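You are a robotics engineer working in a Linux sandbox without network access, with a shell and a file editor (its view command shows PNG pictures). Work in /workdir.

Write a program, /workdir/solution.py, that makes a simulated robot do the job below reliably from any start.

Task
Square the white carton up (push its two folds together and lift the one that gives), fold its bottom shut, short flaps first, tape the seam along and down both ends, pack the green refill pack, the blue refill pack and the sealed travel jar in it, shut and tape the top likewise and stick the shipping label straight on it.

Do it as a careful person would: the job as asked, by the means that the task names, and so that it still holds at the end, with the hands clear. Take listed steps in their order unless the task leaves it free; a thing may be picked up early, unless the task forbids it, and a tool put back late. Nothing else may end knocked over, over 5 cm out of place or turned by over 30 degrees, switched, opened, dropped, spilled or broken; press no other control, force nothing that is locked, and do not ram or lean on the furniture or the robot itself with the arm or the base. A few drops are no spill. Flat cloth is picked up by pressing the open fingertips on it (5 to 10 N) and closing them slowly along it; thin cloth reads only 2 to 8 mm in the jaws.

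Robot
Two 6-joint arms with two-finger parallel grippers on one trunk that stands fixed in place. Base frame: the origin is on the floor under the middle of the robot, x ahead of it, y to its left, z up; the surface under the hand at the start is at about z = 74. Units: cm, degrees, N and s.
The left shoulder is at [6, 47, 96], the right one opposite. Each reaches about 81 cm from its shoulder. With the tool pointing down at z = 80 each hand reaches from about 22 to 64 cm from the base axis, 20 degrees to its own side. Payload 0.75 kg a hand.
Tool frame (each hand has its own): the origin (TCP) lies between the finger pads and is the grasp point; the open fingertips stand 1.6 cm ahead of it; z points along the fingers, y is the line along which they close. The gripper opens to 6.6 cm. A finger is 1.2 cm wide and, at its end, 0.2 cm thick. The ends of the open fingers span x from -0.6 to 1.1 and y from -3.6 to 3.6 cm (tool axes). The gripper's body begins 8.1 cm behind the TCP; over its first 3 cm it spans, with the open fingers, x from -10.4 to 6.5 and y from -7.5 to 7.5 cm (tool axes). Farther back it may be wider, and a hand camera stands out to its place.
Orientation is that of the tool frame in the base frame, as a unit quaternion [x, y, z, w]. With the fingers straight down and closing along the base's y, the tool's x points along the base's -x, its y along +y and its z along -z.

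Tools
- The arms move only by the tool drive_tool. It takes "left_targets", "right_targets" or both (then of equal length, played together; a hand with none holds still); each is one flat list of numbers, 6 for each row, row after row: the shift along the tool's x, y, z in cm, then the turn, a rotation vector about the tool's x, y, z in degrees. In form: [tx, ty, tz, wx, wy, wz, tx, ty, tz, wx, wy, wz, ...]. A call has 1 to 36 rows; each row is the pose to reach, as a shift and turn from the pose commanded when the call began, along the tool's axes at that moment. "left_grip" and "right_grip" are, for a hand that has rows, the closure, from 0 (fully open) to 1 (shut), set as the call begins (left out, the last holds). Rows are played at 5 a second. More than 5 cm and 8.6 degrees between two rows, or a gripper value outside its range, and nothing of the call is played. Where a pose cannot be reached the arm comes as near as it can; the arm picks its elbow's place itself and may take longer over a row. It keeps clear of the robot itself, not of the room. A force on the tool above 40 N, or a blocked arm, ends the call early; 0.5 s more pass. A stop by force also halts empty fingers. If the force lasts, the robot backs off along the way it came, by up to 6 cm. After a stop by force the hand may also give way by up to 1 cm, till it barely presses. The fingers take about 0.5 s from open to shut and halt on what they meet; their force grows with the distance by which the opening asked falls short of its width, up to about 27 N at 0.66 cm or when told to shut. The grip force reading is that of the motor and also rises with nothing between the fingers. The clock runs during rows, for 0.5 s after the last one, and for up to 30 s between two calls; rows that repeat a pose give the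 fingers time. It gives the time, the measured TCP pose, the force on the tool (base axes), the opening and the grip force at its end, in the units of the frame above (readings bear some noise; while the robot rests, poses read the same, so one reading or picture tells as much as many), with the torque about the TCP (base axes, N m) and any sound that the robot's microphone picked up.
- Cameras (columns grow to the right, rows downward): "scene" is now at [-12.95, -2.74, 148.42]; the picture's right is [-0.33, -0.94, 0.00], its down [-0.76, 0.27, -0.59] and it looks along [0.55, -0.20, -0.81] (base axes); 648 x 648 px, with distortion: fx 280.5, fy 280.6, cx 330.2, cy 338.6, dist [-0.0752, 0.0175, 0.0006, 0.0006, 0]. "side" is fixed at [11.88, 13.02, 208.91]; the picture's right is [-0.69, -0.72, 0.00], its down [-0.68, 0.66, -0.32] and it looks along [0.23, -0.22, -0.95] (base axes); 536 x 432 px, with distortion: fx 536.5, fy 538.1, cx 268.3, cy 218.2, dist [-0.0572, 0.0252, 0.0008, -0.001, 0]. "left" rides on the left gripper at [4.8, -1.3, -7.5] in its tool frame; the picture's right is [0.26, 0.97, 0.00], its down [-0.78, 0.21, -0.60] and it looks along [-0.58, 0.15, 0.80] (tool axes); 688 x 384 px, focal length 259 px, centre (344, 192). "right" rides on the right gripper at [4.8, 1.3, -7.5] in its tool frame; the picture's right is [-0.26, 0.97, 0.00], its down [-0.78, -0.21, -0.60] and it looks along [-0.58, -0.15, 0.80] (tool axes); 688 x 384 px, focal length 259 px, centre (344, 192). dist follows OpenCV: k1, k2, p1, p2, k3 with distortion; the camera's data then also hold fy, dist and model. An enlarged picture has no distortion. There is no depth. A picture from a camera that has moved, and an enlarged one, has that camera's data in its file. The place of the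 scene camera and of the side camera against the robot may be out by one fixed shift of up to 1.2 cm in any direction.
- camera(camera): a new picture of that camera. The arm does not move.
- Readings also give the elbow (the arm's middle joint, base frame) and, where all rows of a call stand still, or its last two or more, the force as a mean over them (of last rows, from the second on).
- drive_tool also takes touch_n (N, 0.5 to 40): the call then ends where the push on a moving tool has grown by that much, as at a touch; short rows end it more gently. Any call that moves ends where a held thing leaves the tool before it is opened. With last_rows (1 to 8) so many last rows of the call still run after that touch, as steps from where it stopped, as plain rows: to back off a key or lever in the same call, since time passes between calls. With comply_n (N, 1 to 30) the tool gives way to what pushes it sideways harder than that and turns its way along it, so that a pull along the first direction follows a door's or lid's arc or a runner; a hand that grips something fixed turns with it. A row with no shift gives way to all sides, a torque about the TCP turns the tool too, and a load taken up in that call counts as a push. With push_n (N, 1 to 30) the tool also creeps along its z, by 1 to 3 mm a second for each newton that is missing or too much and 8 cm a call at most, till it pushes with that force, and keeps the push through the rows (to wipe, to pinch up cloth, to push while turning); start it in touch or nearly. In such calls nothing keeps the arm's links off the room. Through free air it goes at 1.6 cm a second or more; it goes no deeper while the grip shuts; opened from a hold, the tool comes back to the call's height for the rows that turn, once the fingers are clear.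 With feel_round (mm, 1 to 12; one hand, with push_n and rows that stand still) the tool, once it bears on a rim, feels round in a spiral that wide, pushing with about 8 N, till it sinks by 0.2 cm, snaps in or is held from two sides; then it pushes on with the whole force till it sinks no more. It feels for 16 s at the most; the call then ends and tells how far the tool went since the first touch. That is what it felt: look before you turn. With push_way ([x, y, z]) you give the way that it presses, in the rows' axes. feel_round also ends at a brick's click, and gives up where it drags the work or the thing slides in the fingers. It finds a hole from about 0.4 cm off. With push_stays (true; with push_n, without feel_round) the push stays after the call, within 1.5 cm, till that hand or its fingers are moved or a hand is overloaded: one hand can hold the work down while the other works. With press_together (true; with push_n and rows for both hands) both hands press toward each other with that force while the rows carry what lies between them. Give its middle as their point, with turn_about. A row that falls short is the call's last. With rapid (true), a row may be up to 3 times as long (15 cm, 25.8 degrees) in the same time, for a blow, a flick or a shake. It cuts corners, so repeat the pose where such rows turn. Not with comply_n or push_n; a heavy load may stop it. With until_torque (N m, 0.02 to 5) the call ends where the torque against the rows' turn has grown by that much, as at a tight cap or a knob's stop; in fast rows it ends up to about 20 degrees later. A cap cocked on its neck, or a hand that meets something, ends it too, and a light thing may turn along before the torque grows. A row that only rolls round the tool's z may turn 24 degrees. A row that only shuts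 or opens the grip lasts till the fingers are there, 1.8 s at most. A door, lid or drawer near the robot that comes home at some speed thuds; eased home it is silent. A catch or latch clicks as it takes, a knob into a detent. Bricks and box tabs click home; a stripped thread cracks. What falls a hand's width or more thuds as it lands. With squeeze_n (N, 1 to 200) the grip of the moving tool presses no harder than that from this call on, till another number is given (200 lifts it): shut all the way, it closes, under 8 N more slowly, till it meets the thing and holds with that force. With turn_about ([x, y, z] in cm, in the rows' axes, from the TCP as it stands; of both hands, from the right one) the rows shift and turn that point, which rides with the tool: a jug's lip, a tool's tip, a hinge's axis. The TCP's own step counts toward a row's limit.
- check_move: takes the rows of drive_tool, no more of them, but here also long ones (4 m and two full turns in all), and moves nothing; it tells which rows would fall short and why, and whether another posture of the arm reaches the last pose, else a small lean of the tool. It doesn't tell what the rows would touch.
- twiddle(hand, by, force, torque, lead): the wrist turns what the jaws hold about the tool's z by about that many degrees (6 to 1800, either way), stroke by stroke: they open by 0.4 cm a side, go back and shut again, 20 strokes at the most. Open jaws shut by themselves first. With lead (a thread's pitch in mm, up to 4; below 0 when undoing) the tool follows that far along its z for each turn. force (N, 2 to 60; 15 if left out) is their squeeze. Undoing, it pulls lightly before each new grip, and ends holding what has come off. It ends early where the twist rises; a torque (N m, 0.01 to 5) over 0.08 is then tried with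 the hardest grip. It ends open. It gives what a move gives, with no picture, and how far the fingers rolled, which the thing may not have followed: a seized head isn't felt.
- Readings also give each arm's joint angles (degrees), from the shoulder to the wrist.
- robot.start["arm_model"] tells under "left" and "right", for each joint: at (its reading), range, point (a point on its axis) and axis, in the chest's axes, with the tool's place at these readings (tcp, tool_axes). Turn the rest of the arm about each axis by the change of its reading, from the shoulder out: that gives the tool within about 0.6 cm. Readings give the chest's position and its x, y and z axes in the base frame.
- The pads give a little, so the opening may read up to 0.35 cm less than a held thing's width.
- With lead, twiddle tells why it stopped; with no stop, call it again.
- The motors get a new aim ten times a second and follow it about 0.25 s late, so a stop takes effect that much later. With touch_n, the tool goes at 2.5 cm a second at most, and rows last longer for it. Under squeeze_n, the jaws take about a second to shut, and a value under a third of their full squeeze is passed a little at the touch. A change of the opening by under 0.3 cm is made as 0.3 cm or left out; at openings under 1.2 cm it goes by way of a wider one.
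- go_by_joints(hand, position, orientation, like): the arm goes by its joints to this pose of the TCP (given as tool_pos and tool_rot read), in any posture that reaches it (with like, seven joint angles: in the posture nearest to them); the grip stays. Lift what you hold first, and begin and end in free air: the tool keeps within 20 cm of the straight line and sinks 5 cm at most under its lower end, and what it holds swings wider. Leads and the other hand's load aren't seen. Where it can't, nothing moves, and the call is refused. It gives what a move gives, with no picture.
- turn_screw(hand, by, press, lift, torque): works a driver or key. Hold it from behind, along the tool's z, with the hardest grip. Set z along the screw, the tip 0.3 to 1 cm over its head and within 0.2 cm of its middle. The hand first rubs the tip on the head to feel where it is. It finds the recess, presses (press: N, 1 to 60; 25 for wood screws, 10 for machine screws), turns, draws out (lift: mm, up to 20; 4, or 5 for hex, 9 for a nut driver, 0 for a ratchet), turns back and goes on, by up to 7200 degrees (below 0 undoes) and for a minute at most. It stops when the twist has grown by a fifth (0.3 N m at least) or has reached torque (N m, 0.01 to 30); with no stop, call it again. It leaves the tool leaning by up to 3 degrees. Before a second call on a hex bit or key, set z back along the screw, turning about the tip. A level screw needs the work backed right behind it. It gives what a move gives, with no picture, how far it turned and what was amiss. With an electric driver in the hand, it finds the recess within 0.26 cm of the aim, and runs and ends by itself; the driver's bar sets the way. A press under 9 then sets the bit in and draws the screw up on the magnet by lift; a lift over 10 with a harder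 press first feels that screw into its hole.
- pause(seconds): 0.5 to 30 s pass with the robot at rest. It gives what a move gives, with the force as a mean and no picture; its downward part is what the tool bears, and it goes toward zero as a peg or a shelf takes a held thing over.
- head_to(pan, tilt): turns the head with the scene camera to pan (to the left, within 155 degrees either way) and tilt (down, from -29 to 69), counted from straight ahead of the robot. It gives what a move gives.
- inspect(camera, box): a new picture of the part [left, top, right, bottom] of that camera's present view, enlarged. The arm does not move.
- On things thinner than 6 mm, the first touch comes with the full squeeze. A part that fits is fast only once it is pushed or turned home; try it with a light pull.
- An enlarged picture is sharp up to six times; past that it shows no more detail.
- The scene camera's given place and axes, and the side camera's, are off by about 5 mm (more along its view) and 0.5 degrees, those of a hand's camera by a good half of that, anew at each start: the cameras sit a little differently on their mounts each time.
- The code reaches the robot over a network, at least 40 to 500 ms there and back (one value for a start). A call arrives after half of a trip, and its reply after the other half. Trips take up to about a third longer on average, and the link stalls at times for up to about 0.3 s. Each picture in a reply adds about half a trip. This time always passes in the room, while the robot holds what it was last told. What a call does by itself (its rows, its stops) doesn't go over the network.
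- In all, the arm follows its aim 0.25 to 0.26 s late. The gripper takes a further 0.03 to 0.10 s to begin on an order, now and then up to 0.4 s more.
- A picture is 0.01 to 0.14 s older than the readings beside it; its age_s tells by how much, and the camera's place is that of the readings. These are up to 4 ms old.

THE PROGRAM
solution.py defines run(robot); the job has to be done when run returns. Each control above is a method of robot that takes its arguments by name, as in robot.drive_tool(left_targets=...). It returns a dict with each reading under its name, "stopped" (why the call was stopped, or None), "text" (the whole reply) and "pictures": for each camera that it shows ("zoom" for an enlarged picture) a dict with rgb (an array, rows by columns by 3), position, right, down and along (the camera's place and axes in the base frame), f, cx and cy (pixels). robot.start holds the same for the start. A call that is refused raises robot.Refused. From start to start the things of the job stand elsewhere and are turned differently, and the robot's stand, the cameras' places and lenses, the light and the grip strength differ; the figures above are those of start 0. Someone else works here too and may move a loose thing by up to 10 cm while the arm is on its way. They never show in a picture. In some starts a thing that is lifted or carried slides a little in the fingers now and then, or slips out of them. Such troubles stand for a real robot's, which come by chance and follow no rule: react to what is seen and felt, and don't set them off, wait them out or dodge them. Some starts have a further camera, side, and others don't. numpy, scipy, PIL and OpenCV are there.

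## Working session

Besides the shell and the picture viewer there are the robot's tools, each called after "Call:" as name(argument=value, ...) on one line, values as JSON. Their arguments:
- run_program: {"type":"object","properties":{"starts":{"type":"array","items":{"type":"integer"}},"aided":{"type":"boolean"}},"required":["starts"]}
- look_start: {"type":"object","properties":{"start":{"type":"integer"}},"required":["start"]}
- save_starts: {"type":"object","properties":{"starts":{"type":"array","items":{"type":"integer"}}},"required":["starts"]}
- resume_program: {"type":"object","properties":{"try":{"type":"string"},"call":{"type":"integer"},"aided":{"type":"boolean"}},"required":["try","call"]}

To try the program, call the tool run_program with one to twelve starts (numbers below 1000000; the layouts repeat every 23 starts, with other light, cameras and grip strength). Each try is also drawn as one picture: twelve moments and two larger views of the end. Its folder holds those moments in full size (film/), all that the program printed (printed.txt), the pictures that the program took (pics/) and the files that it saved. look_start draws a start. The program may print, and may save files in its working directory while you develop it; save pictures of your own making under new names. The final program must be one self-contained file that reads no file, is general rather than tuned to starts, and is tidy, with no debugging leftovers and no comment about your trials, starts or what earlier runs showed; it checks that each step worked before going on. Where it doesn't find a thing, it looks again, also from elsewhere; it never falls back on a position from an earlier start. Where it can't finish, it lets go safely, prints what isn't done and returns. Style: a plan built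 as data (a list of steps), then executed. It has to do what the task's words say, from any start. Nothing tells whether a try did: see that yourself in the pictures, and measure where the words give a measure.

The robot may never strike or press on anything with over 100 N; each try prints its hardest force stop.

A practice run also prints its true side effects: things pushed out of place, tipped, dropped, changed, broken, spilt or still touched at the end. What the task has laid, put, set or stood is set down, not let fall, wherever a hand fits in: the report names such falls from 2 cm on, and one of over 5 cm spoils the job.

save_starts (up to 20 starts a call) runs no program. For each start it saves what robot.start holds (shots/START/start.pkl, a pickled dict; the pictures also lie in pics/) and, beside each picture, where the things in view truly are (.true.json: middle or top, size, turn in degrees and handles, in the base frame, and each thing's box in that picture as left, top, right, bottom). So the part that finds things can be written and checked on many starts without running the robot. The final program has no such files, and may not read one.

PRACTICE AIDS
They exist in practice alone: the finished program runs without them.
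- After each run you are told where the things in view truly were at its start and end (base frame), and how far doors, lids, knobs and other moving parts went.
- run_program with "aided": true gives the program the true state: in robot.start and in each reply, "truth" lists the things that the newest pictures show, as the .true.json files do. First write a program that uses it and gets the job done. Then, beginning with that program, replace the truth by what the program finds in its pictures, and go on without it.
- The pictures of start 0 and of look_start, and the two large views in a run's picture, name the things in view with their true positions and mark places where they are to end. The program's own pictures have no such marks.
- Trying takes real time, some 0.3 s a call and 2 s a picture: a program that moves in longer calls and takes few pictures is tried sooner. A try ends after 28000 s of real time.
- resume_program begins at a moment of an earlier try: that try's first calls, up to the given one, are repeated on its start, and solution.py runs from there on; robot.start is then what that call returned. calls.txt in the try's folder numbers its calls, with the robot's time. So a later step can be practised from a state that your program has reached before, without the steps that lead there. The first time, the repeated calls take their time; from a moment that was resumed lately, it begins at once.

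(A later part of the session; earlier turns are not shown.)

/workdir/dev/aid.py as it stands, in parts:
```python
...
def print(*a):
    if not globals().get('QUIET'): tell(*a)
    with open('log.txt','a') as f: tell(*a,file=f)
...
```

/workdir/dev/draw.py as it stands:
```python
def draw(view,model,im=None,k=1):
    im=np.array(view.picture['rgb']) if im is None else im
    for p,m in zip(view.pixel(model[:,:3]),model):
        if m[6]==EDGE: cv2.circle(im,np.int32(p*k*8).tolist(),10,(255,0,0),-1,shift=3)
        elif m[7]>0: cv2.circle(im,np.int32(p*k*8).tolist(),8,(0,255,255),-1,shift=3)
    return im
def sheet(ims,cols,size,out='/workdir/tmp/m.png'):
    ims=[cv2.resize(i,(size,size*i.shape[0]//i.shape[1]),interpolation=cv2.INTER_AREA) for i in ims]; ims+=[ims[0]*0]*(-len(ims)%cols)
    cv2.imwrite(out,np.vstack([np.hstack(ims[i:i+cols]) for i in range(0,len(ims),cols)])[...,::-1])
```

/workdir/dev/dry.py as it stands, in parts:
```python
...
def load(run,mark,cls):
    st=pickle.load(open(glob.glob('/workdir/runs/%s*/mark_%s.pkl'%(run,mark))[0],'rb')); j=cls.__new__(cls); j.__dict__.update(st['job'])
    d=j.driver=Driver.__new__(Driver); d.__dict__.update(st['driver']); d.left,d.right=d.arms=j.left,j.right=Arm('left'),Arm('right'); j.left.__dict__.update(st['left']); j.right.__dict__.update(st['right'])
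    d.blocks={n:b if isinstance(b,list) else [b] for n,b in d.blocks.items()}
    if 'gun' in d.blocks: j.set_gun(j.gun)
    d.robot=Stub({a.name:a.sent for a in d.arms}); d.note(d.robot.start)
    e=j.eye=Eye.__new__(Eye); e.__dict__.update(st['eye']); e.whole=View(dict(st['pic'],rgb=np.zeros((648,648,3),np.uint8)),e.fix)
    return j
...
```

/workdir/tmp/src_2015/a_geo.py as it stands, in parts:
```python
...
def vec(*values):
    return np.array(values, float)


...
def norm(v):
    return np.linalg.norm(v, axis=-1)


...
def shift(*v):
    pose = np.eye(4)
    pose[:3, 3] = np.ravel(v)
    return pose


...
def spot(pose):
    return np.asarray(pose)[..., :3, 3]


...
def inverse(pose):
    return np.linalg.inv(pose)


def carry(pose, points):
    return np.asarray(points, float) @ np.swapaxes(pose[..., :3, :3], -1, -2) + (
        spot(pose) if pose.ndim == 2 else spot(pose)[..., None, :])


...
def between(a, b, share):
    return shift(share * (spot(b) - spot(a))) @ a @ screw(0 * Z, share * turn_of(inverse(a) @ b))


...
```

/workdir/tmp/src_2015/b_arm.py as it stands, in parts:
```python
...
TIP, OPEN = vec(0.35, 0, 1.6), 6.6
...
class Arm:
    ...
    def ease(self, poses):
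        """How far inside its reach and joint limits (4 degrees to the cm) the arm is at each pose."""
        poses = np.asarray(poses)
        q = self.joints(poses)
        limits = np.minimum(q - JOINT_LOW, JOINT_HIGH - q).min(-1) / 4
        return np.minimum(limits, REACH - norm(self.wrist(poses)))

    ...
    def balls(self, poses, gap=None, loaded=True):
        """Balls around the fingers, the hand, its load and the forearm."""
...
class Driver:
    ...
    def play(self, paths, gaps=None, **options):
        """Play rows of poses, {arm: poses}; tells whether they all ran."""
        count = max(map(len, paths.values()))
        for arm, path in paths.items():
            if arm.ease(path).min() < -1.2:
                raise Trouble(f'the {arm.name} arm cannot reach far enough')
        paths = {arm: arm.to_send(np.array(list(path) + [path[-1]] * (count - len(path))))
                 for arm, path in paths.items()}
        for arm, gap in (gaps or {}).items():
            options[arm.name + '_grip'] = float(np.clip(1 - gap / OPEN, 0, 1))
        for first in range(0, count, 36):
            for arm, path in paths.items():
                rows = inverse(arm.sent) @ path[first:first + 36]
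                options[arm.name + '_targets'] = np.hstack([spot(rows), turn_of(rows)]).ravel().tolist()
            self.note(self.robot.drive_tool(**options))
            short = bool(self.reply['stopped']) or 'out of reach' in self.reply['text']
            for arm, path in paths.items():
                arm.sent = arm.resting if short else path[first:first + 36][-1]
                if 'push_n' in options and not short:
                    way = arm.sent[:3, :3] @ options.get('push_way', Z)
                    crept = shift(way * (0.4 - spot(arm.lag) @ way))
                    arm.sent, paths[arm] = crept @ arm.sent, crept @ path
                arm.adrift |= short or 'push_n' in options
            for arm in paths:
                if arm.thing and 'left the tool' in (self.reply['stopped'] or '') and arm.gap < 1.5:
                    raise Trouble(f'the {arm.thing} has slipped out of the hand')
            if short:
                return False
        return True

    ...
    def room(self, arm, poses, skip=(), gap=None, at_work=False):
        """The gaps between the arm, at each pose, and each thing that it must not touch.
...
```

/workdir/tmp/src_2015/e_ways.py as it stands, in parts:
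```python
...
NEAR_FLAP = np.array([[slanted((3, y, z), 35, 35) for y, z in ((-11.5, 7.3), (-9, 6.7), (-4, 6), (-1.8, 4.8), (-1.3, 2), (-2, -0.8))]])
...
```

```bash
cd /workdir; awk '/^#20 /,0' runs/143_start1134/log.txt | sed 's/grip \[[^]]*\]//; s/(the readings are from after the stop)//; s/drive_tool//' | cut -c1-200 | head -100
```

```text
#20 fold_short_flaps done: call 477 t=1016 cpu 17 margin 0.3 rss 367
   v84 top (33.2 -13.1 86.3 y-100) sh 90 [92. 94.  2. 90.] q 0.65 true (33.0 -12.7 y-99) z 86.2 tilt 0 sh 89 btf=1 ftf=90 ltf=96 rtf=98
   v85 top (33.2 -13.1 86.3 y-100) sh 90 [92. 94. 46. 90.] q 0.58 true (33.0 -12.7 y-99) z 86.2 tilt 0 sh 89 btf=46 ftf=90 ltf=96 rtf=98
   v86 top (33.2 -12.8 86.3 y-100) sh 90 [92. 94. 88. 90.] q 0.55 true (33.0 -12.8 y-100) z 86.2 tilt 0 sh 89 btf=88 ftf=91 ltf=105 rtf=98
#21 shut_long_flaps done: call 497 t=1070 cpu 5 margin 0.3 rss 370
   v87 hand gun (57.8 -58.9 76.9 y8) -> (57.8 -59.0 76.9 y9) q 0.85 true (57.3 -59.5 76.9 y7)
   v88 held q 0.85 err [-0.1  0.4 -0. ]  pitch 23 off -0.1 -1.5 | roller [19.5  1.   3.2] lean 33 tilt 0.9 yaw 1.5
#22 take_gun done: call 510 t=1097 cpu 3 margin 0.3 rss 370
   v89 held q 0.89 err [0.3 0.2 0.1]  pitch 23 off -2.9 -2.2 | roller [-13.3  -1.   -4.1] lean 13 tilt -1.0 yaw 1.7
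   v90 held q 0.84 err [0.1 0.4 0.2]  pitch 23 off -2.9 -2.7 | roller [-14.    0.   -6.5] lean 13 tilt -0.1 yaw 1.1
   v91 held q 0.83 err [0.3 0.2 0.1]  pitch 24 off -2.9 -1.2 | roller [-14.   -0.4  -6.5] lean 13 tilt -0.9 yaw -0.2
#23 reach_wall done: call 519 t=1113 cpu 3 margin 0.3 rss 370
   v92 held q 0.79 err [-0.1  0.6  0.2]  pitch 23 off 4.5 -0.5 | roller [-12.   -0.3  -6.9] lean 14 tilt -0.9 yaw -0.5
   v93 held q 0.81 err [ 0.2  0.2 -0. ]  pitch 23 off 5.3 0.2 | roller [-12.1  -0.1  -6.5] lean 15 tilt -0.1 yaw -1.0
   v94 held q 0.83 err [0.2 0.1 0. ]  pitch 22 off 5.8 1.0 | roller [-12.    0.5  -3.8] lean 18 tilt 0.9 yaw -1.4
   v95 held q 0.83 err [ 0.2  0.4 -0.3]  pitch 21 off 6.0 0.5 | roller [-11.8   0.3  -2.1] lean 22 tilt 1.9 yaw -1.4
   v96 held q 0.87 err [-0.1  0.4 -0.4]  pitch 21 off 4.4 0.2 | roller [-10.7  -0.3   1.2] lean 25 tilt 2.1 yaw -1.1
   v97 held q 0.87 err [-0.1  0.4 -0.3]  pitch 22 off 3.7 -0.0 | roller [-10.3  -0.3   1.6] lean 24 tilt 1.9 yaw -0.8
   v98 held q 0.87 err [ 0.1  0.6 -0.3]  pitch 22 off 1.4 -1.2 | roller [-9.2 -0.5  1.7] lean 21 tilt 1.1 yaw 0.0
#24 tape_left_wall done: call 540 t=1140 cpu 7 margin 0.3 rss 370
   [541 ]  ['heard: rip']
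   v99 seam (33.0 -12.8 86.3 y-100) q 0.48 laid -10.5  || box [-0. -0. -0.] y-0 t0 btf=90 ftf=91
   v100 held q 0.88 err [ 0.   0.5 -0.2]  pitch 22 off 0.9 -1.2 | roller [-9.5 -0.   1.5] lean 23 tilt 2.0 yaw 0.5
   [547 ]  ['heard: rip']
   [549 ]  ['heard: rip']
   v101 seam (33.1 -12.9 86.3 y-100) q 0.50 laid -5.5  || box [-0.1 -0.1 -0. ] y-0 t0 btf=90 ftf=90
   v102 held q 0.86 err [ 0.1  0.4 -0.3]  pitch 21 off 6.5 0.7 | roller [-5.9 -0.   1.4] lean 32 tilt 1.2 yaw 0.9
   [552 ]  ['heard: rip']
   [553 ]  ['heard: rip']
   [555 ]  ['heard: rip']
   v103 seam (33.1 -13.0 86.3 y-100) q 0.50 laid -0.5  || box [-0.1 -0.1 -0. ] y-0 t0 btf=90 ftf=90
   v104 held q 0.86 err [ 0.2  0.4 -0.3]  pitch 21 off 7.3 1.7 | roller [-0.1 -0.2  1.4] lean 30 tilt 1.9 yaw 0.3
   [558 ]  ['heard: rip']
   [559 ]  ['heard: rip']
   [560 ]  ['heard: rip']
   [561 ]  ['heard: rip']
   v105 seam (33.1 -13.0 86.3 y-99) q 0.61 laid 5.5  || box [-0.1 -0.1 -0. ] y-0 t0 btf=90 ftf=90
   v106 held q 0.86 err [ 0.2  0.3 -0.2]  pitch 21 off 7.3 1.4 | roller [ 5.8 -0.   1.4] lean 36 tilt 1.0 yaw 2.1
   [565 ]  ['heard: rip']
   [567 ]  ['heard: rip']
   v107 seam (33.1 -13.0 86.3 y-100) q 0.66 laid 9.5  || box [-0.2 -0.1 -0. ] y-0 t0 btf=90 ftf=90
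   v108 held q 0.85 err [ 0.   0.3 -0.1]  pitch 21 off 7.0 1.7 | roller [10.  -0.3  1.3] lean 36 tilt 0.9 yaw 2.8
#25 tape_top done: call 569 t=1183 cpu 9 margin 0.3 rss 370
   [575 ]  ['heard: rip']
   v109 held q 0.89 err [-0.   0.7 -0.5]  pitch 20 off 1.5 0.7 | roller [11.2 -0.5  1.2] lean 50 tilt 5.1 yaw 0.9
   v110 taped (33.3 -13.4 86.3 y-100) q 0.76 10.5  || box [-0.2 -0.2 -0. ] y0 t0 btf=90 ftf=90
   v111 held q 0.86 err [ 0.4  1.  -0.7]  pitch 20 off -1.4 -0.5 | roller [15.1 -0.5 -3.6] lean 80 tilt 1.1 yaw -0.2
   v112 held q 0.86 err [ 0.2  0.7 -0.4]  pitch 20 off -1.6 -0.5 | roller [13.8 -0.8 -1.9] lean 84 tilt 1.0 yaw -1.2
   [589 ]  ['heard: snap, rip']
   v113 held q 0.82 err [ 0.9  1.4 -1.2]  pitch 19 off -6.7 -1.5 | roller [13.   0.9 -4.6] lean 78 tilt 1.1 yaw 2.2
   [591 ]  ['heard: rip']
   [592 ]  ['heard: rip']
   v114 held q 0.87 err [ 0.1  0.7 -0.3]  pitch 18 off -8.7 -2.7 | roller [12.9 -1.3 -1.7] lean 82 tilt 4.0 yaw 0.5
   [595 ]  ['heard: rip']
   v115 held q 0.88 err [ 0.2  0.6 -0.4]  pitch 19 off -6.5 -2.0 | roller [12.5 -0.8 -2.6] lean 86 tilt 3.0 yaw 2.1
   [597 ]  ["right hand out of reach, approached as far as the arm can: row 2 (row 2: the arm would meet the robot's body; "]
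   [598 ]  ["right hand out of reach, approached as far as the arm can: row 1 (row 1: the arm would meet the robot's body; "]
   [599 ]  ['heard: rip']
   [601 ]  ['heard: snap, rip']
#26 tape_right_wall done: call 606 t=1257 cpu 8 margin 0.3 rss 370
   v116 held q 0.82 err [ 0.2  0.7 -0.4]  pitch 18 off -6.5 -3.7 | roller [19.1 -0.2 -1.2] lean 36 tilt -1.1 yaw -2.0
   [608 ]  ['heard: snap']
#27 put_gun_back done: call 615 t=1278 cpu 2 margin 0.3 rss 370
   v117 taped (33.4 -12.9 86.3 y-100) q 0.77 10.5 
   v118 seam (33.3 -12.9 86.3 y-100) q 0.74 laid 10.5 
   v119 wall left 0.5
   v120 wall right 5.75
TROUBLE 28 check_tape () Trouble('the tape does not run along the seam and down both ends') [('check_tape', 1995)] call 623
   at l tip [ 21.4  51.7 106.4] err [-0.2 -0.3  0. ] F [3.2 0.6 1.5] w 6.57 ease 6.9
   at r tip [ 22.  -70.  105.8] err [ 0.4 -0.  -0.6] F [ 1.4 -0.9 -4.6] w 6.57 ease 8.4
Could not shut and tape the top: the tape does not run along the seam and down both ends.
   withdrawn right
   withdrawn left
   v122 taped (33.4 -12.9 86.3 y-100) q 0.77 10.5 
   v123 top (35.9 -13.1 86.3 y-100) sh 90 [90. 90. 90. 90.] q 0.34 true (33.3 -12.7 y-100) z 86.2 tilt 0 sh 89 btf=90 ftf=90 ltf=96 rtf=99
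   v124 top (25.8 -11.6 86.3 y-100) sh 90 [90. 90. 90. 90.] q 0.39 
   v125 top (25.7 -11.6 86.3 y-100) sh 90 [90. 90. 90. 90.] q 0.40 true (33.3 -12.7 y-100) z 86.2 tilt 0 sh 89 btf=90 ftf=90 ltf=96 rtf=99
   v126 top (32.6 -9.8 86.3 y-95) sh 90 [90. 90. 90. 90.] q 0.37 
   v127 top (32.7 -9.9 86.3 y-94) sh 90 [90. 90. 90. 90.] q 0.38 true (40.2 -10.2 y-95) z 86.2 tilt 0 sh 89 btf=90 ftf=90 ltf=96 rtf=98
   v128 top (40.8 -10.6 86.3 y-94) sh 90 [90. 90. 90. 90.] q 0.41 
   v129 top (40.6 -10.3 86.3 y-94) sh 90 [90. 90. 88. 90.] q 0.37 true (42.8 -10.3 y-94) z 86.2 tilt 0 sh 89 btf=90 ftf=90 ltf=96 rtf=98
#21 shut_long_flaps done: call 672 t=1410 cpu 19 margin 1.2 rss 392
   v130 hand gun (57.7 -59.1 76.9 y8) -> (57.7 -59.3 76.9 y8) q 0.84 true (57.2 -59.6 76.9 y7)
   v131 held q 0.88 err [ 0.2  0.3 -0.1]  pitch 23 off 0.1 -0.0 | roller [19.1  1.   2.8] lean 34 tilt 1.1 yaw -0.0
#22 take_gun done: call 685 t=1436 cpu 3 margin 1.2 rss 392
   v132 held q 0.83 err [ 0.1  0.4 -0.1]  pitch 23 off -0.6 -1.0 | roller [-14.6  -0.6  -3.4] lean 16 tilt 0.0 yaw -0.0
   v133 held q 0.83 err [-0.2  0.6 -0.3]  pitch 21 off 6.4 0.2 | roller [-17.1   0.5  -3.5] lean 26 tilt 4.9 yaw 1.5
   v134 held q 0.73 err [ 0.3  0.8 -1.2]  pitch 20 off 24.1 2.7 | roller [-20.6  -0.   -3.6] lean 38 tilt 5.0 yaw 1.2
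   v135 held q 0.66 err [ 0.3  1.2 -1.7]  pitch 13 off 34.0 7.3 | roller [-18.9   0.1  -3.7] lean 34 tilt 10.9 yaw -6.7
TROUBLE 23 reach_wall () Trouble('the right arm cannot reach far enough') [('lines', 325), ('play', 2393), ('play', 292)] call 697
   at l tip [ 43.  -15.   86.8] err [ 0.7 -0.7  0.3] F [-0.2  1.3 18.5] w 0.0 ease 3.2
   at r tip [ 38.8  -1.5 101.4] err [-1.8  2.4  3.7] F [ 4.2 16.8 30.5] w 6.49 ease 0.5
Could not shut and tape the top: the right arm cannot reach far enough.
   v137 held q 0.74 err [-0.   0.6 -0.7]  pitch 14 off 21.4 4.9 | roller [-6.5 -4.2 -2.5] lean 14 tilt 3.9 yaw -6.9
   [701 ] row 6 (right hand): F at 40 N ;  []
   WITHDRAW right Trouble('the right arm was stopped on its way') [('withdraw', 2254), ('put_gun_back', 1980), ('travel', 441)]
   [703 ] row 7 (left hand): F at 40 N ; t []
   [704 ] row 3 (left hand): F at 40 N ; t []
   WITHDRAW left Trouble('the left arm was stopped on its way') [('withdraw', 2257), ('park', 449), ('travel', 441)]
   v138 held q 0.77 err [ 0.2 -0.3  0.3]  pitch 29 off 19.5 2.2 | roller [-5.6 -9.3  5.1] lean 22 tilt -8.0 yaw 0.7
```

```bash
cd /workdir; awk '/^#4 /,0' runs/143_start1148/log.txt | sed 's/grip \[[^]]*\]//; s/(the readings are from after the stop)//; s/drive_tool//' | cut -c1-200 | head -100
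```

```text
#4 square_up done: call 150 t=323 cpu 10 margin 1.5 rss 362
   v15 lying (41.0 -22.9 74.0 y-78) sh 87 q 0.64 true (41.2 -22.7 y-78) z 81.8 sh 87
   v16 lying (41.1 -22.9 74.0 y-78) sh 87 q 0.52 true (41.3 -22.6 y-77) z 81.9 sh 87
   v17 top (35.1 -13.0 93.7 y-90) sh 85 [0. 0. 0. 0.] q 0.20 true (44.0 -21.0 y-69) z 81.8 tilt 90 sh 87 btf=0 ftf=0 ltf=0
TROUBLE 5 stand_up () Trouble('the carton is not to be seen') [('stand_up', 1653), ('see_standing', 2422), ('see_standing', 1145)] call 162
   at l tip [ 21.7  52.  106.6] err [0.  0.  0.2] F [1.4 0.  0.5] w 0.0 ease 7.0
   at r tip [ 43.4 -17.5 101.5] err [ 0.1 -0.1 -1. ] F [ 0.6  0.4 -6.5] w 4.52 ease 13.6
Could not stand it with its bottom up: the carton is not to be seen.
   withdrawn right
   withdrawn left
   v19 top (35.1 -13.0 93.7 y-90) sh 85 [0. 0. 0. 0.] q 0.23 
   v20 lying (43.2 -20.4 74.0 y-69) sh 85 q 0.62 
   v21 lying (43.3 -20.4 74.0 y-69) sh 85 q 0.59 true (43.8 -20.6 y-69) z 81.8 sh 87
   v22 top (34.6 -12.4 93.7 y-86) sh 79 [-0. -1. -5.  3.] q 0.53 true (34.6 -12.2 y-86) z 93.5 tilt 2 sh 79 bbf=0 fbf=1 lbf=-1 rbf=0
#5 stand_up done: call 180 t=401 cpu 8 margin 0.2 rss 362
   v23 top (34.6 -12.4 93.7 y-86) sh 80 [-1. -1. -5.  3.] q 0.53 true (34.6 -12.2 y-86) z 93.5 tilt 2 sh 79 bbf=0 fbf=1 lbf=-1 rbf=0
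   v24 top (34.5 -13.2 93.7 y-89) sh 90 [98. 99. -5.  3.] q 0.49 true (34.6 -13.1 y-86) z 93.5 tilt 2 sh 88 bbf=-1 fbf=0 lbf=100 rbf=104
#6 fold_short_flaps done: call 193 t=446 cpu 5 margin 0.2 rss 362
   v25 top (33.4 -13.3 93.7 y-96) sh 90 [98. 99.  6. 92.] q 0.44 true (34.2 -13.2 y-90) z 93.4 tilt 2 sh 87 bbf=90 fbf=1 lbf=100 rbf=104
   v26 top (34.1 -13.4 93.7 y-92) sh 90 [98. 99. 73. 92.] q 0.57 true (34.1 -13.2 y-91) z 93.4 tilt 2 sh 89 bbf=91 fbf=42 lbf=100 rbf=104
   v27 top (34.1 -13.5 93.7 y-92) sh 90 [98. 99. 88. 92.] q 0.64 true (34.1 -13.2 y-91) z 93.4 tilt 2 sh 89 bbf=91 fbf=87 lbf=101 rbf=107
#7 shut_long_flaps done: call 212 t=501 cpu 5 margin 0.2 rss 374
   v28 hand gun (71.7 -65.7 76.9 y23) -> (71.8 -65.8 76.9 y24) q 0.78 true (72.1 -65.7 76.9 y23)
   v29 held q 0.80 err [ 0.4 -0.  -0.1]  pitch 10 off 0.3 0.2 | roller [19.6  6.9  3.8] lean 34 tilt 12.1 yaw 7.6
   v30 held q 0.85 err [ 0.  -0.2 -0.1]  pitch 28 off -0.1 1.0 | roller [19.4 -0.1  3. ] lean 34 tilt -2.1 yaw -3.2
#8 take_gun done: call 233 t=547 cpu 4 margin 0.2 rss 374
   v31 held q 0.84 err [ 0.4  0.4 -0.3]  pitch 28 off 0.4 0.5 | roller [-14.4  -0.7  -3.4] lean 16 tilt -0.9 yaw -1.5
   v32 held q 0.84 err [ 0.1  0.2 -0.2]  pitch 28 off -0.3 -1.7 | roller [-13.6  -0.5  -6. ] lean 12 tilt -2.0 yaw -0.2
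   v33 held q 0.80 err [ 0.3  0.1 -0.2]  pitch 29 off 0.1 0.5 | roller [-13.9  -0.4  -7.3] lean 13 tilt -0.8 yaw -1.5
   v34 held q 0.84 err [ 0.1  0.3 -0.2]  pitch 28 off 0.2 0.5 | roller [-13.9   0.1  -5.9] lean 13 tilt -0.1 yaw -1.8
   v35 held q 0.82 err [ 0.2  0.1 -0.2]  pitch 28 off -0.2 1.0 | roller [-14.   -0.3  -6.7] lean 13 tilt -0.9 yaw -1.4
#9 reach_wall done: call 248 t=573 cpu 6 margin 0.2 rss 374
   [253 ]  ['heard: rip']
   v36 held q 0.83 err [ 0.3  0.3 -0.1]  pitch 28 off 6.4 0.2 | roller [-11.9  -0.   -5.8] lean 14 tilt -1.0 yaw 0.3
   v37 held q 0.84 err [ 0.2  0.4 -0.3]  pitch 28 off 6.4 -0.0 | roller [-11.9  -0.   -5.8] lean 14 tilt -1.1 yaw 0.4
   [258 ]  ['heard: rip']
   v38 held q 0.85 err [ 0.3  0.3 -0.3]  pitch 28 off 6.5 1.9 | roller [-11.7  -0.4  -3.8] lean 16 tilt -0.8 yaw -1.7
   [260 ]  ['heard: rip']
   v39 held q 0.85 err [ 0.3  0.2 -0.3]  pitch 28 off 6.5 1.7 | roller [-11.6  -0.5  -1.8] lean 20 tilt -0.9 yaw -1.7
   [263 ]  ['heard: rip']
   v40 held q 0.85 err [ 0.4  0.  -0.4]  pitch 28 off 6.7 1.9 | roller [-10.4   0.4   1.4] lean 24 tilt 0.1 yaw -2.0
   v41 held q 0.82 err [ 0.2 -0.  -0.1]  pitch 29 off 1.9 0.5 | roller [-8.2 -0.4  1.4] lean 19 tilt -1.9 yaw -1.0
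#10 tape_left_wall done: call 267 t=601 cpu 7 margin 0.2 rss 374
   [268 ]  ['heard: rip']
   v42 seam (33.4 -13.7 93.7 y-91) q 0.59 laid -9.5  || box [ 0.2  0.4 -0.3] y1 t2 bbf=91 fbf=89
   v43 held q 0.81 err [ 0.2  0.1 -0.2]  pitch 30 off 1.5 0.7 | roller [-8.4  0.6  1.2] lean 21 tilt -1.1 yaw -0.2
   v44 held q 0.80 err [ 0.3 -0.3 -0. ]  pitch 29 off 0.9 1.0 | roller [-9.   0.5  2.8] lean 20 tilt 0.0 yaw -1.9
   [276 ]  ['heard: rip']
   v45 held q 0.82 err [ 0.2  0.2 -0. ]  pitch 29 off 0.5 -1.0 | roller [-9.   0.3  1.1] lean 22 tilt -0.0 yaw -0.7
   v46 seam (33.4 -13.7 93.7 y-91) q 0.57 laid -9.5  || box [ 0.1  0.4 -0.3] y1 t2 bbf=91 fbf=91
   v47 held q 0.84 err [ 0.2  0.1 -0.1]  pitch 27 off 2.5 -0.5 | roller [-8.6 -0.2  1.1] lean 26 tilt 1.0 yaw 0.6
   [285 ] row 10 (left hand): F at 40 N ;  []
   [288 ]  ['heard: rip']
   [289 ]  ['heard: rip']
   v48 seam (33.4 -13.7 93.7 y-93) q 0.54 laid -6.5  || box [ 0.   0.2 -0.3] y3 t2 bbf=91 fbf=91
   v49 held q 0.76 err [ 0.3  0.1 -0. ]  pitch 26 off 6.5 1.9 | roller [-4.1  0.9  1. ] lean 36 tilt 1.9 yaw -0.8
   [292 ]  ['heard: rip']
   v50 held q 0.84 err [ 0.2  0.4 -0.6]  pitch 21 off 0.4 1.5 | roller [-7.1  1.8  2.8] lean 23 tilt 7.1 yaw 0.3
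   v51 held q 0.82 err [ 0.2  0.3 -0.6]  pitch 20 off -0.1 -0.5 | roller [-6.9  0.5  3.4] lean 22 tilt 2.0 yaw 1.6
   v52 held q 0.82 err [ 0.3  0.4 -0.6]  pitch 18 off -0.6 0.2 | roller [-7.1  0.5  2.5] lean 22 tilt 3.0 yaw 2.3
   v53 held q 0.85 err [ 0.2  0.2 -0.6]  pitch 15 off -0.8 -0.7 | roller [-7.5  0.6  3.6] lean 24 tilt 2.9 yaw 2.3
   [307 ]  ['heard: rip']
   v54 held q 0.88 err [ 0.3  0.2 -0.6]  pitch 14 off 0.8 -0.2 | roller [-8.2  0.3  1.1] lean 27 tilt 2.1 yaw 2.0
   v55 seam (33.4 -13.7 93.7 y-93) q 0.52 laid -8.5  || box [ 0.   0.3 -0.3] y2 t2 bbf=91 fbf=91
   v56 held q 0.83 err [ 0.2  0.3 -0.6]  pitch 12 off 6.2 1.0 | roller [-7.5  0.9  1. ] lean 33 tilt 4.1 yaw 1.6
   [314 ]  ['heard: rip']
   v57 held q 0.83 err [ 0.   0.9 -1.2]  pitch 9 off -1.2 0.0 | roller [-8.4  1.   2.8] lean 22 tilt 6.9 yaw 3.0
   v58 held q 0.79 err [ 0.1  0.6 -1.1]  pitch 9 off -1.0 2.2 | roller [-8.3 -0.7  4.2] lean 23 tilt 2.1 yaw -0.6
   [323 ]  ['heard: rip']
   v59 held q 0.79 err [ 0.2  0.7 -1.2]  pitch 9 off -0.3 -0.0 | roller [-9.3 -0.7  1.1] lean 25 tilt 1.9 yaw 2.8
   v60 seam (32.8 -13.2 93.7 y-95) q 0.48 laid -10.5  || box [ 0.1  0.3 -0.3] y2 t2 bbf=91 fbf=91
   v61 held q 0.82 err [ 0.1  0.7 -1.1]  pitch 9 off 5.2 -0.5 | roller [-9.2 -0.6  1. ] lean 32 tilt 2.0 yaw 0.9
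   [332 ]  ['heard: rip']
   [333 ]  ['heard: rip']
   v62 seam (32.8 -13.2 93.7 y-95) q 0.47 laid -5.5  || box [ 0.4  0.3 -0.3] y2 t2 bbf=91 fbf=91
   v63 held q 0.78 err [-0.   0.4 -0.9]  pitch 7 off 8.3 1.7 | roller [-4.   0.9  1. ] lean 34 tilt 5.0 yaw 2.0
   [336 ]  ['heard: rip']
   v64 held q 0.75 err [ 0.1  1.  -1.4]  pitch 0 off -0.1 1.0 | roller [-6.3  2.5  4.1] lean 25 tilt 9.9 yaw 5.4
   v65 held q 0.75 err [ 0.1  1.  -1.3]  pitch -4 off -1.4 -0.2 | roller [-5.5  1.   4.3] lean 22 tilt 5.8 yaw 3.9
   v66 held q 0.75 err [ 0.1  1.2 -1.3]  pitch -9 off -0.8 -1.2 | roller [-6.1  1.   3.7] lean 24 tilt 6.0 yaw 6.9
   v67 held q 0.77 err [ 0.1  1.1 -1.3]  pitch -15 off -1.1 -0.0 | roller [-6.3  0.9  4.5] lean 23 tilt 7.0 yaw 4.2
TROUBLE 11 tape_top () Trouble('the roller does not get to its place') [('tape_top', 1921), ('centre_roller', 1868)] call 349
   at l tip [ 33.5 -17.3  94.7] err [-0.2 -0.3 -0.4] F [-0.5 -0.8 -0.3] w 0.0 ease 1.4
   at r tip [ 30.2 -12.1 120.2] err [-0.3  0.  -1.1] F [3.  3.6 5.8] w 2.16 ease 1.9
Could not shut and tape the bottom: the roller does not get to its place.
   WITHDRAW right Trouble('the right arm cannot reach far enough') [('lines', 325), ('play', 2393), ('play', 292)]
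   withdrawn left
   WITHDRAW right Trouble('the right arm cannot reach far enough') [('lines', 325), ('play', 2393), ('play', 292)]
   v69 taped (32.8 -13.2 93.7 y-95) q 0.23 -0.5  || box [ 0.5  0.3 -0.3] y2 t2 bbf=91 fbf=91
   v70 top (32.9 -13.8 93.7 y-95) sh 90 [98. 99. 93. 90.] q 0.45 true (33.0 -13.7 y-93) z 93.4 tilt 2 sh 89 bbf=91 fbf=91 lbf=103 rbf=104
Not done: shut and tape the bottom; turn it over; spread its far flap; pack the green refill pack; pack the blue refill pack; pack the travel jar; fold the short flaps of the top; shut and tape the to
```

```bash
cd /workdir; cat dev/dry.py; cat dry.sh; cat tmp/t5.py; cat res.sh
```

```text
import glob,pickle,sys,time,traceback
src=''.join(open(f).read() for f in sorted(glob.glob('/workdir/src/[a-f]*.py'))); exec(compile(src,'/workdir/tmp/all.py','exec')); open('/workdir/tmp/all.py','w').write(src)
exec(open('/workdir/dev/draw.py').read())
np.set_printoptions(precision=1,suppress=True,linewidth=170)
def P(T): return '(%.1f %.1f %.1f y%.0f)'%(*spot(T),heading(T))
class Stub:
    def __init__(s,poses):
        s.p=dict(poses); s.w={'left':6.6,'right':6.6}; s.t=0; s.hold={'left':0,'right':0}; s.start=s.reply(); s.n=0
    def reply(s):
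        r=dict(stopped=None,text='',time=s.t)
        for h,p in s.p.items():
            r[h+'_tool_pos']=spot(p); r[h+'_tool_rot']=Rotation.from_matrix(p[:3,:3]).as_quat(); r[h+'_width']=s.w[h]; r[h+'_contact_force']=[0,0,0]; r[h+'_joint angles']=[0]*7
        return r
    def drive_tool(s,**k):
        s.n+=1
        for h in s.p:
            if h+'_targets' in k:
                rows=np.reshape(k[h+'_targets'],(-1,6)); T=[np.eye(4)]+[screw(r[:3],r[3:]) for r in rows]
                assert len(rows)<=36
                assert max(strides(a,b,5,8.6) for a,b in zip(T,T[1:]))<=1,'row too long'
                s.p[h]=s.p[h]@T[-1]; n=len(rows)
            if h+'_grip' in k: s.w[h]=max(6.6*(1-k[h+'_grip']),s.hold[h])
        s.t+=n*.2+.7; return s.reply()
    def go_by_joints(s,**k): return s.reply()
    def pause(s,**k): return s.reply()
def load(run,mark,cls):
    st=pickle.load(open(glob.glob('/workdir/runs/%s*/mark_%s.pkl'%(run,mark))[0],'rb')); j=cls.__new__(cls); j.__dict__.update(st['job'])
    d=j.driver=Driver.__new__(Driver); d.__dict__.update(st['driver']); d.left,d.right=d.arms=j.left,j.right=Arm('left'),Arm('right'); j.left.__dict__.update(st['left']); j.right.__dict__.update(st['right'])
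    d.blocks={n:b if isinstance(b,list) else [b] for n,b in d.blocks.items()}
    if 'gun' in d.blocks: j.set_gun(j.gun)
    d.robot=Stub({a.name:a.sent for a in d.arms}); d.note(d.robot.start)
    e=j.eye=Eye.__new__(Eye); e.__dict__.update(st['eye']); e.whole=View(dict(st['pic'],rgb=np.zeros((648,648,3),np.uint8)),e.fix)
    return j
class Dry(Job):
    def see_item(j,*a): return False
    def see_item_from(j,*a): return True
    def see_gun(j,*a): j.set_gun(j.gun)
    def see_gun_from(j,*a): return True
    def release_gun(j,p): j.driver.robot.hold['right']=0; Job.release_gun(j,p)
    def shot(j,*a): pass
    def say(j,*a): pass
    def see_packed(j,name,end): return level(7*end,1.5,-9,90)
    def see_held_gun(j,*a): pass
    def grip_gun(j):
        j.driver.robot.hold['right']=2.2; Job.grip_gun(j)
    def see_lying(j,spread=None,give=0):
        j.set_lying(j.flat,j.shear); return False
    def see_standing(j,*a,**k): j.quality=1; j.set_standing(j.top); return False
    def see_taped(j,*a,**k): j.flaps=np.full(4,90.); j.set_standing(j.top); return False
    def see_label(j): return False
    def see_carried(j,a): j.quality=1; return a
    def see_seam(j): return spot(inverse(j.top)@j.right.pose@j.hold)[0]+(9 if not len(j.right.load) else 0) if len(j.right.load) else 12
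    def see_wall_tape(j,a): return 5
    def see_held_label(j,l): j.quality=1; return l
    def features(j,*a,**k): return None
    def locate(j,f,m,p,s): return p,0
    def find(j,n,m,p,*a): return p
    def say_label(j,*a): pass
    def note_(j,*a): pass
    def open_folds(j,h):
        Job.open_folds(j,h); j.shear=max(j.shear,25); j.set_lying(j.flat,j.shear)
    def see_roller(j):
        r=Job.see_roller(j); return r
    def take(j,arm,name,grasp):
        j.driver.robot.hold[arm.name]=2*GOODS[name][1]-.15
        try: return Job.take(j,arm,name,grasp)
        finally: j.driver.robot.hold[arm.name]=0
    def stand_up(j):
        j.driver.robot.hold['right']=.3; Job.stand_up(j); j.driver.robot.hold['right']=0
sys.path.insert(0,'/workdir/dev'); import lay
GUNS={0:(67.5,-66.2,-11),1:(60.8,-60.1,10),2:(55.8,-60.4,10),3:(57.8,-54.2,18),4:(64.1,-62.5,-4),5:(60,-58.5,-5),6:(70.4,-69,-5),7:(58.3,-59.2,7),8:(64.4,-56.5,20),9:(60.2,-62.7,23),10:(56,-56,5),11:(67.8,-63.1,-8),12:(55.6,-54.9,11),13:(65.7,-64.2,12),14:(56.3,-51.7,24),15:(59.8,-64.9,1),16:(62.5,-48.6,25),17:(68,-60,10),18:(51.6,-41.9,25),21:(72,-65.6,24),22:(64,-58,10)}
EDGES=[25.5,25.4,22,22,22,22,24.7,22,21.5,22,22,25.4,22,29.8,21.5,22,25.3,29.8,22.6,22,22.6,29.8,25.4]
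def fresh(s,cls):
    T=lay.truth(s); st=pickle.load(open('/workdir/shots/%d/start.pkl'%s,'rb')); j=cls.__new__(cls)
    d=j.driver=Driver(Stub({'left':frame((22,52,108),-Z,Y),'right':frame((22,-70,108),-Z,Y)})); j.left,j.right=d.arms; j.goods={}; j.stands=False; j.shear=2; j.flaps=np.zeros(4)
    for a in d.arms: a.adrift=False
    e=j.eye=Eye.__new__(Eye); e.fix=np.zeros(6); e.whole=View(st['pictures']['scene'],e.fix); e.look=lambda *a:e.whole; j.edge=EDGES[s]; j.side_edge=[43,42,46,43,47,43,40,50,50,40,50,49,49,33,56,39,50,44,54,40,39,38,51][s]
    for n,t in zip(('green pack','blue pack'),[t for n,t in T.items() if n.startswith('refill')]): j.set_item(n,level(*t['centre'],t['yaw']))
    j.set_item('jar',level(*T['sealed travel jar']['centre'],0)); t=T['shipping label']; j.set_label(level(*t['centre'],wrap(t['yaw']+90,180)))
    if 'white carton' not in T: t=T['white carton back wall'] if 'white carton back wall' in T else None; y=T['white carton inside']['yaw']; T['white carton']=dict(centre=vec(*T['white carton inside']['top'])+5.5*vec(cos(y+90),sin(y+90),0),yaw=y)
    t=T['white carton']; j.set_lying(level(*t['centre'][:2],74,t['yaw']),2)
    if 'blue tape gun' in T: t=T['blue tape gun']; j.gun=level(*t['handles'][0][:2],74+GUN_HEIGHT,t['yaw'])@shift(23.15,-3.8,0)
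    else: j.gun=level(*GUNS[s][:2],76.9,GUNS[s][2])
    j.set_gun(j.gun); j.gun_home=j.gun
    far=carry(j.flat,[(-END,14,0),(26,14,0)]); d.blocks['leaflet']=[(shift(max(min(far[:,0].max()+1,62),j.edge+38),far[:,1].mean(),TABLE)@spin(Y,15)@shift(15,0,14),vec(15,26,14))]
    return j
def dryrun(starts,steps,cls=Dry):
    for s in starts:
        j=fresh(s,cls); out='%2d e%.0f'%(s,j.edge); t0=time.time()
        for name,*a in steps:
            j.margin=None
            try: getattr(j,name)(*a)
            except Trouble as e:
                tb=traceback.extract_tb(e.__traceback__); out+=' !!%s%s: %s %s'%(name,a,e,[f.lineno for f in tb[1:]]); pickle.dump({k:v for k,v in j.__dict__.items() if k not in('eye',)},open('/workdir/tmp/fail%d.pkl'%s,'wb')); break
            if j.margin is not None: out+=' %s m%.1f'%(name[:5],j.margin)
        print(out,'t%.0f cpu%.0f'%(j.driver.robot.t,time.time()-t0),flush=True)
_route=Driver.route
def route_(d,arm,goal,gap,upright,*a):
    d.last=(arm,goal,gap,upright); return _route(d,arm,goal,gap,upright,*a)
Driver.route=route_
def fail(s):
    j=Dry.__new__(Dry); j.__dict__.update(pickle.load(open('/workdir/tmp/fail%d.pkl'%s,'rb'))); return j
#!/bin/bash
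export OMP_NUM_THREADS=1 OPENBLAS_NUM_THREADS=1; python3 ${1:-tmp/t.py} 0 > tmp/o0 2>&1 & python3 ${1:-tmp/t.py} 1 > tmp/o1 2>&1; wait
if grep -q Traceback tmp/o0 tmp/o1; then grep -A30 Traceback tmp/o0 tmp/o1 -h | grep -v '\^\^' | tail -12 | cut -c1-200; fi; cat tmp/o0 tmp/o1 | grep '^ \?[0-9]' | sort -n | cut -c1-${2:-200}
exec(open('/workdir/tmp/t2.py').read())
import os
def names(d,skip): return ['plat','trunk','shR','shL']+[n for n,bs in d.blocks.items() if n not in skip for b in bs]+['table']
_st=Job.station
def station(j,places,merit,moves,wish,now=None):
    r=_st(j,places,merit,moves,wish,now); out=[]; d=j.driver
    m=merit(r[None])[0]
    if m<1: out.append('own %.1f'%m)
    for k,(arm,ways) in enumerate(moves):
        w=r@np.asarray(ways); ms=d.merit(arm,w,['carton']); b=w[np.argmax(ms)]
        if ms.max()<1:
            g=d.room(arm,b,['carton'],OPEN,True).min(0); e=arm.ease(b)
            out.append('%d%s:'%(k,arm.name[0])+','.join(['%s%.1f'%(n[:5],x) for n,x in zip(names(d,['carton']),g) if x<1]+(['ease%.1f@%d r%.0f'%(e.min(),e.argmin(),norm(arm.wrist(b[e.argmin()])))] if e.min()<1 else [])))
    c=sys._getframe(1).f_code.co_name; c=sys._getframe(2).f_code.co_name if c=='standing_place' else c
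    j.notes=getattr(j,'notes',{}); j.notes[c[:5]+('%d'%r[2,3])]='%s %s'%(P(r),' '.join(out)) if out else ''
    return r
Dry.station=station
def _cg(j):
    Job.clear_gun(j); j.moved="gun%.0f"%(j.gun[1,3]-j.gun_home[1,3])
Dry.clear_gun=_cg
STEPS=[(a[0].__name__,*a[1:]) for t,acts in PLAN[1:] for a in acts]
for s in [s for s in eval(os.environ.get('S','range(23)'))][int(sys.argv[1])::2]:
    j=fresh(s,Dry); err=''; j.home=j.gun
    for name,*a in STEPS:
        try: getattr(j,name)(*a)
        except Trouble as e:
            err=' !!%s%s: %s %s'%(name,a,e,[f.lineno for f in traceback.extract_tb(e.__traceback__)[1:]]); pickle.dump({k:v for k,v in j.__dict__.items() if k not in('eye',)},open('/workdir/tmp/fail%d.pkl'%s,'wb')); break
    print("%2d e%.0f lab(%.0f %.0f)"%(s,j.edge,*spot(j.label)[:2]),getattr(j,"moved",""),'; '.join(k+' '+v for k,v in getattr(j,'notes',{}).items() if v),err,flush=True)
#!/bin/bash
# res.sh run mark [offset]: embed a saved state
python3 - "$1" "$2" "${3:-0}" <<'P'
import sys,base64,pickle,glob
f=glob.glob('/workdir/runs/%s*/mark_%s.pkl'%(sys.argv[1],sys.argv[2]))[0]; d=pickle.load(open(f,'rb')); d['n']+=int(sys.argv[3])
open('/workdir/solution.py','a').write('\nRESUME=%r\n'%base64.b64encode(pickle.dumps(d)).decode()); print(f.split('/')[-2],'call',d['n'])
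P
```

```bash
cd /workdir; cat > tmp/t8.py <<'E'
exec(open('/workdir/dev/dry.py').read())
import glob
def arms(run,k):
    m=pickle.load(open(glob.glob('/workdir/runs/%s*/v%03d_*.pkl'%(run,k))[0],'rb')); return m
for run,k in (('143_start1148',47),('143_start1127',105),('143_start1134',102)):
    m=arms(run,k); j=load(run,10,Dry); top=m['state']['top']; (_,L,gl,_),(_,R,gr,load_)=m['arms']
    j.right.load=load_; rb=j.right.balls(R,gr); print(run,'left tip',carry(inverse(top)@L,TIP),'right tcp',spot(inverse(top)@R))
    def g(p):
        lb=j.left.balls(p,0); ap=norm(lb[:,None,:3]-rb[None,:,:3])-lb[:,None,3]-rb[None,:,3]; a,b=np.unravel_index(ap.argmin(),ap.shape); return '%.1f(%d,%d)'%(ap.min(),a,b)
    way=[L,shift(9*Z)@L,top@shift(0,-6,4)@NEAR_FLAP[0,0]]
    print(' old',[g(between(a,b,s)) for a,b in zip(way,way[1:]) for s in np.linspace(0,1,6)])
    way=[L,shift(top[:3,:3]@vec(1,-1.5,2.5))@L,shift(top[:3,:3]@vec(2,-12,4))@L,top@shift(0,-6,4)@NEAR_FLAP[0,0]]
    print(' new',[g(between(a,b,s)) for a,b in zip(way,way[1:]) for s in np.linspace(0,1,4)], j.left.ease(np.array(way)), j.driver.room(j.left,np.array(way),['carton'],0,True).min(1))
E
python3 tmp/t8.py; grep -n "^2[78][0-9]\|^28[0-9]" runs/143_start1148/calls.txt | sed -n 14,18p | cut -c1-250
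```

```text
143_start1148 left tip [4.4 1.3 0.4] right tcp [-1.7 -1.  24.4]
 old ['-0.0(6,28)', '-0.0(6,28)', '0.1(6,27)', '-0.6(6,27)', '-1.0(6,26)', '-1.3(6,26)', '-1.3(6,26)', '1.9(6,26)', '5.3(6,26)', '7.3(15,15)', '8.8(15,15)', '11.0(15,15)']
 new ['-0.0(6,28)', '0.5(6,28)', '1.1(6,28)', '1.9(6,28)', '1.9(6,28)', '4.9(6,27)', '8.0(6,27)', '11.3(6,27)', '11.3(6,27)', '12.3(6,26)', '11.5(15,15)', '11.0(15,15)'] [2.  1.  0.8 1.9] [6.1 7.7 8.6 4.9]
143_start1127 left tip [4.6 1.7 0.7] right tcp [-1.6 -1.2 24.3]
 old ['-0.1(6,28)', '-0.1(6,28)', '0.0(6,27)', '-0.6(6,27)', '-1.0(6,26)', '-1.3(6,26)', '-1.3(6,26)', '2.0(6,26)', '5.4(6,26)', '6.5(15,15)', '8.0(15,15)', '10.3(15,15)']
 new ['-0.1(6,28)', '0.5(6,28)', '1.1(6,28)', '1.8(6,28)', '1.8(6,28)', '4.9(6,27)', '8.0(6,27)', '11.3(6,27)', '11.3(6,27)', '11.8(15,15)', '10.7(15,15)', '10.3(15,15)'] [2.7 2.2 3.8 7.2] [3.  2.7 1.5 7.1]
143_start1134 left tip [  2.8 -17.4   7. ] right tcp [ 3.9 -0.6 24.3]
 old ['15.8(15,15)', '14.5(15,15)', '13.4(15,15)', '12.5(15,15)', '11.7(15,15)', '11.0(15,15)', '11.0(15,15)', '11.4(15,15)', '11.7(15,15)', '12.2(15,15)', '12.7(15,15)', '13.2(15,15)']
 new ['15.8(15,15)', '15.4(15,15)', '15.1(15,15)', '14.9(15,15)', '14.9(15,15)', '17.4(15,15)', '20.1(15,15)', '23.1(15,15)', '23.1(15,15)', '19.6(15,15)', '16.2(15,15)', '13.2(15,15)'] [9.  9.  7.2 9.5] [ 6.2  4.5 -6.   6.1]
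283:283 627.8 s inspect
284:284 631.6 s drive_tool
285:285 634.1 s drive_tool
286:286 635.6 s drive_tool
287:287 637.7 s drive_tool
```

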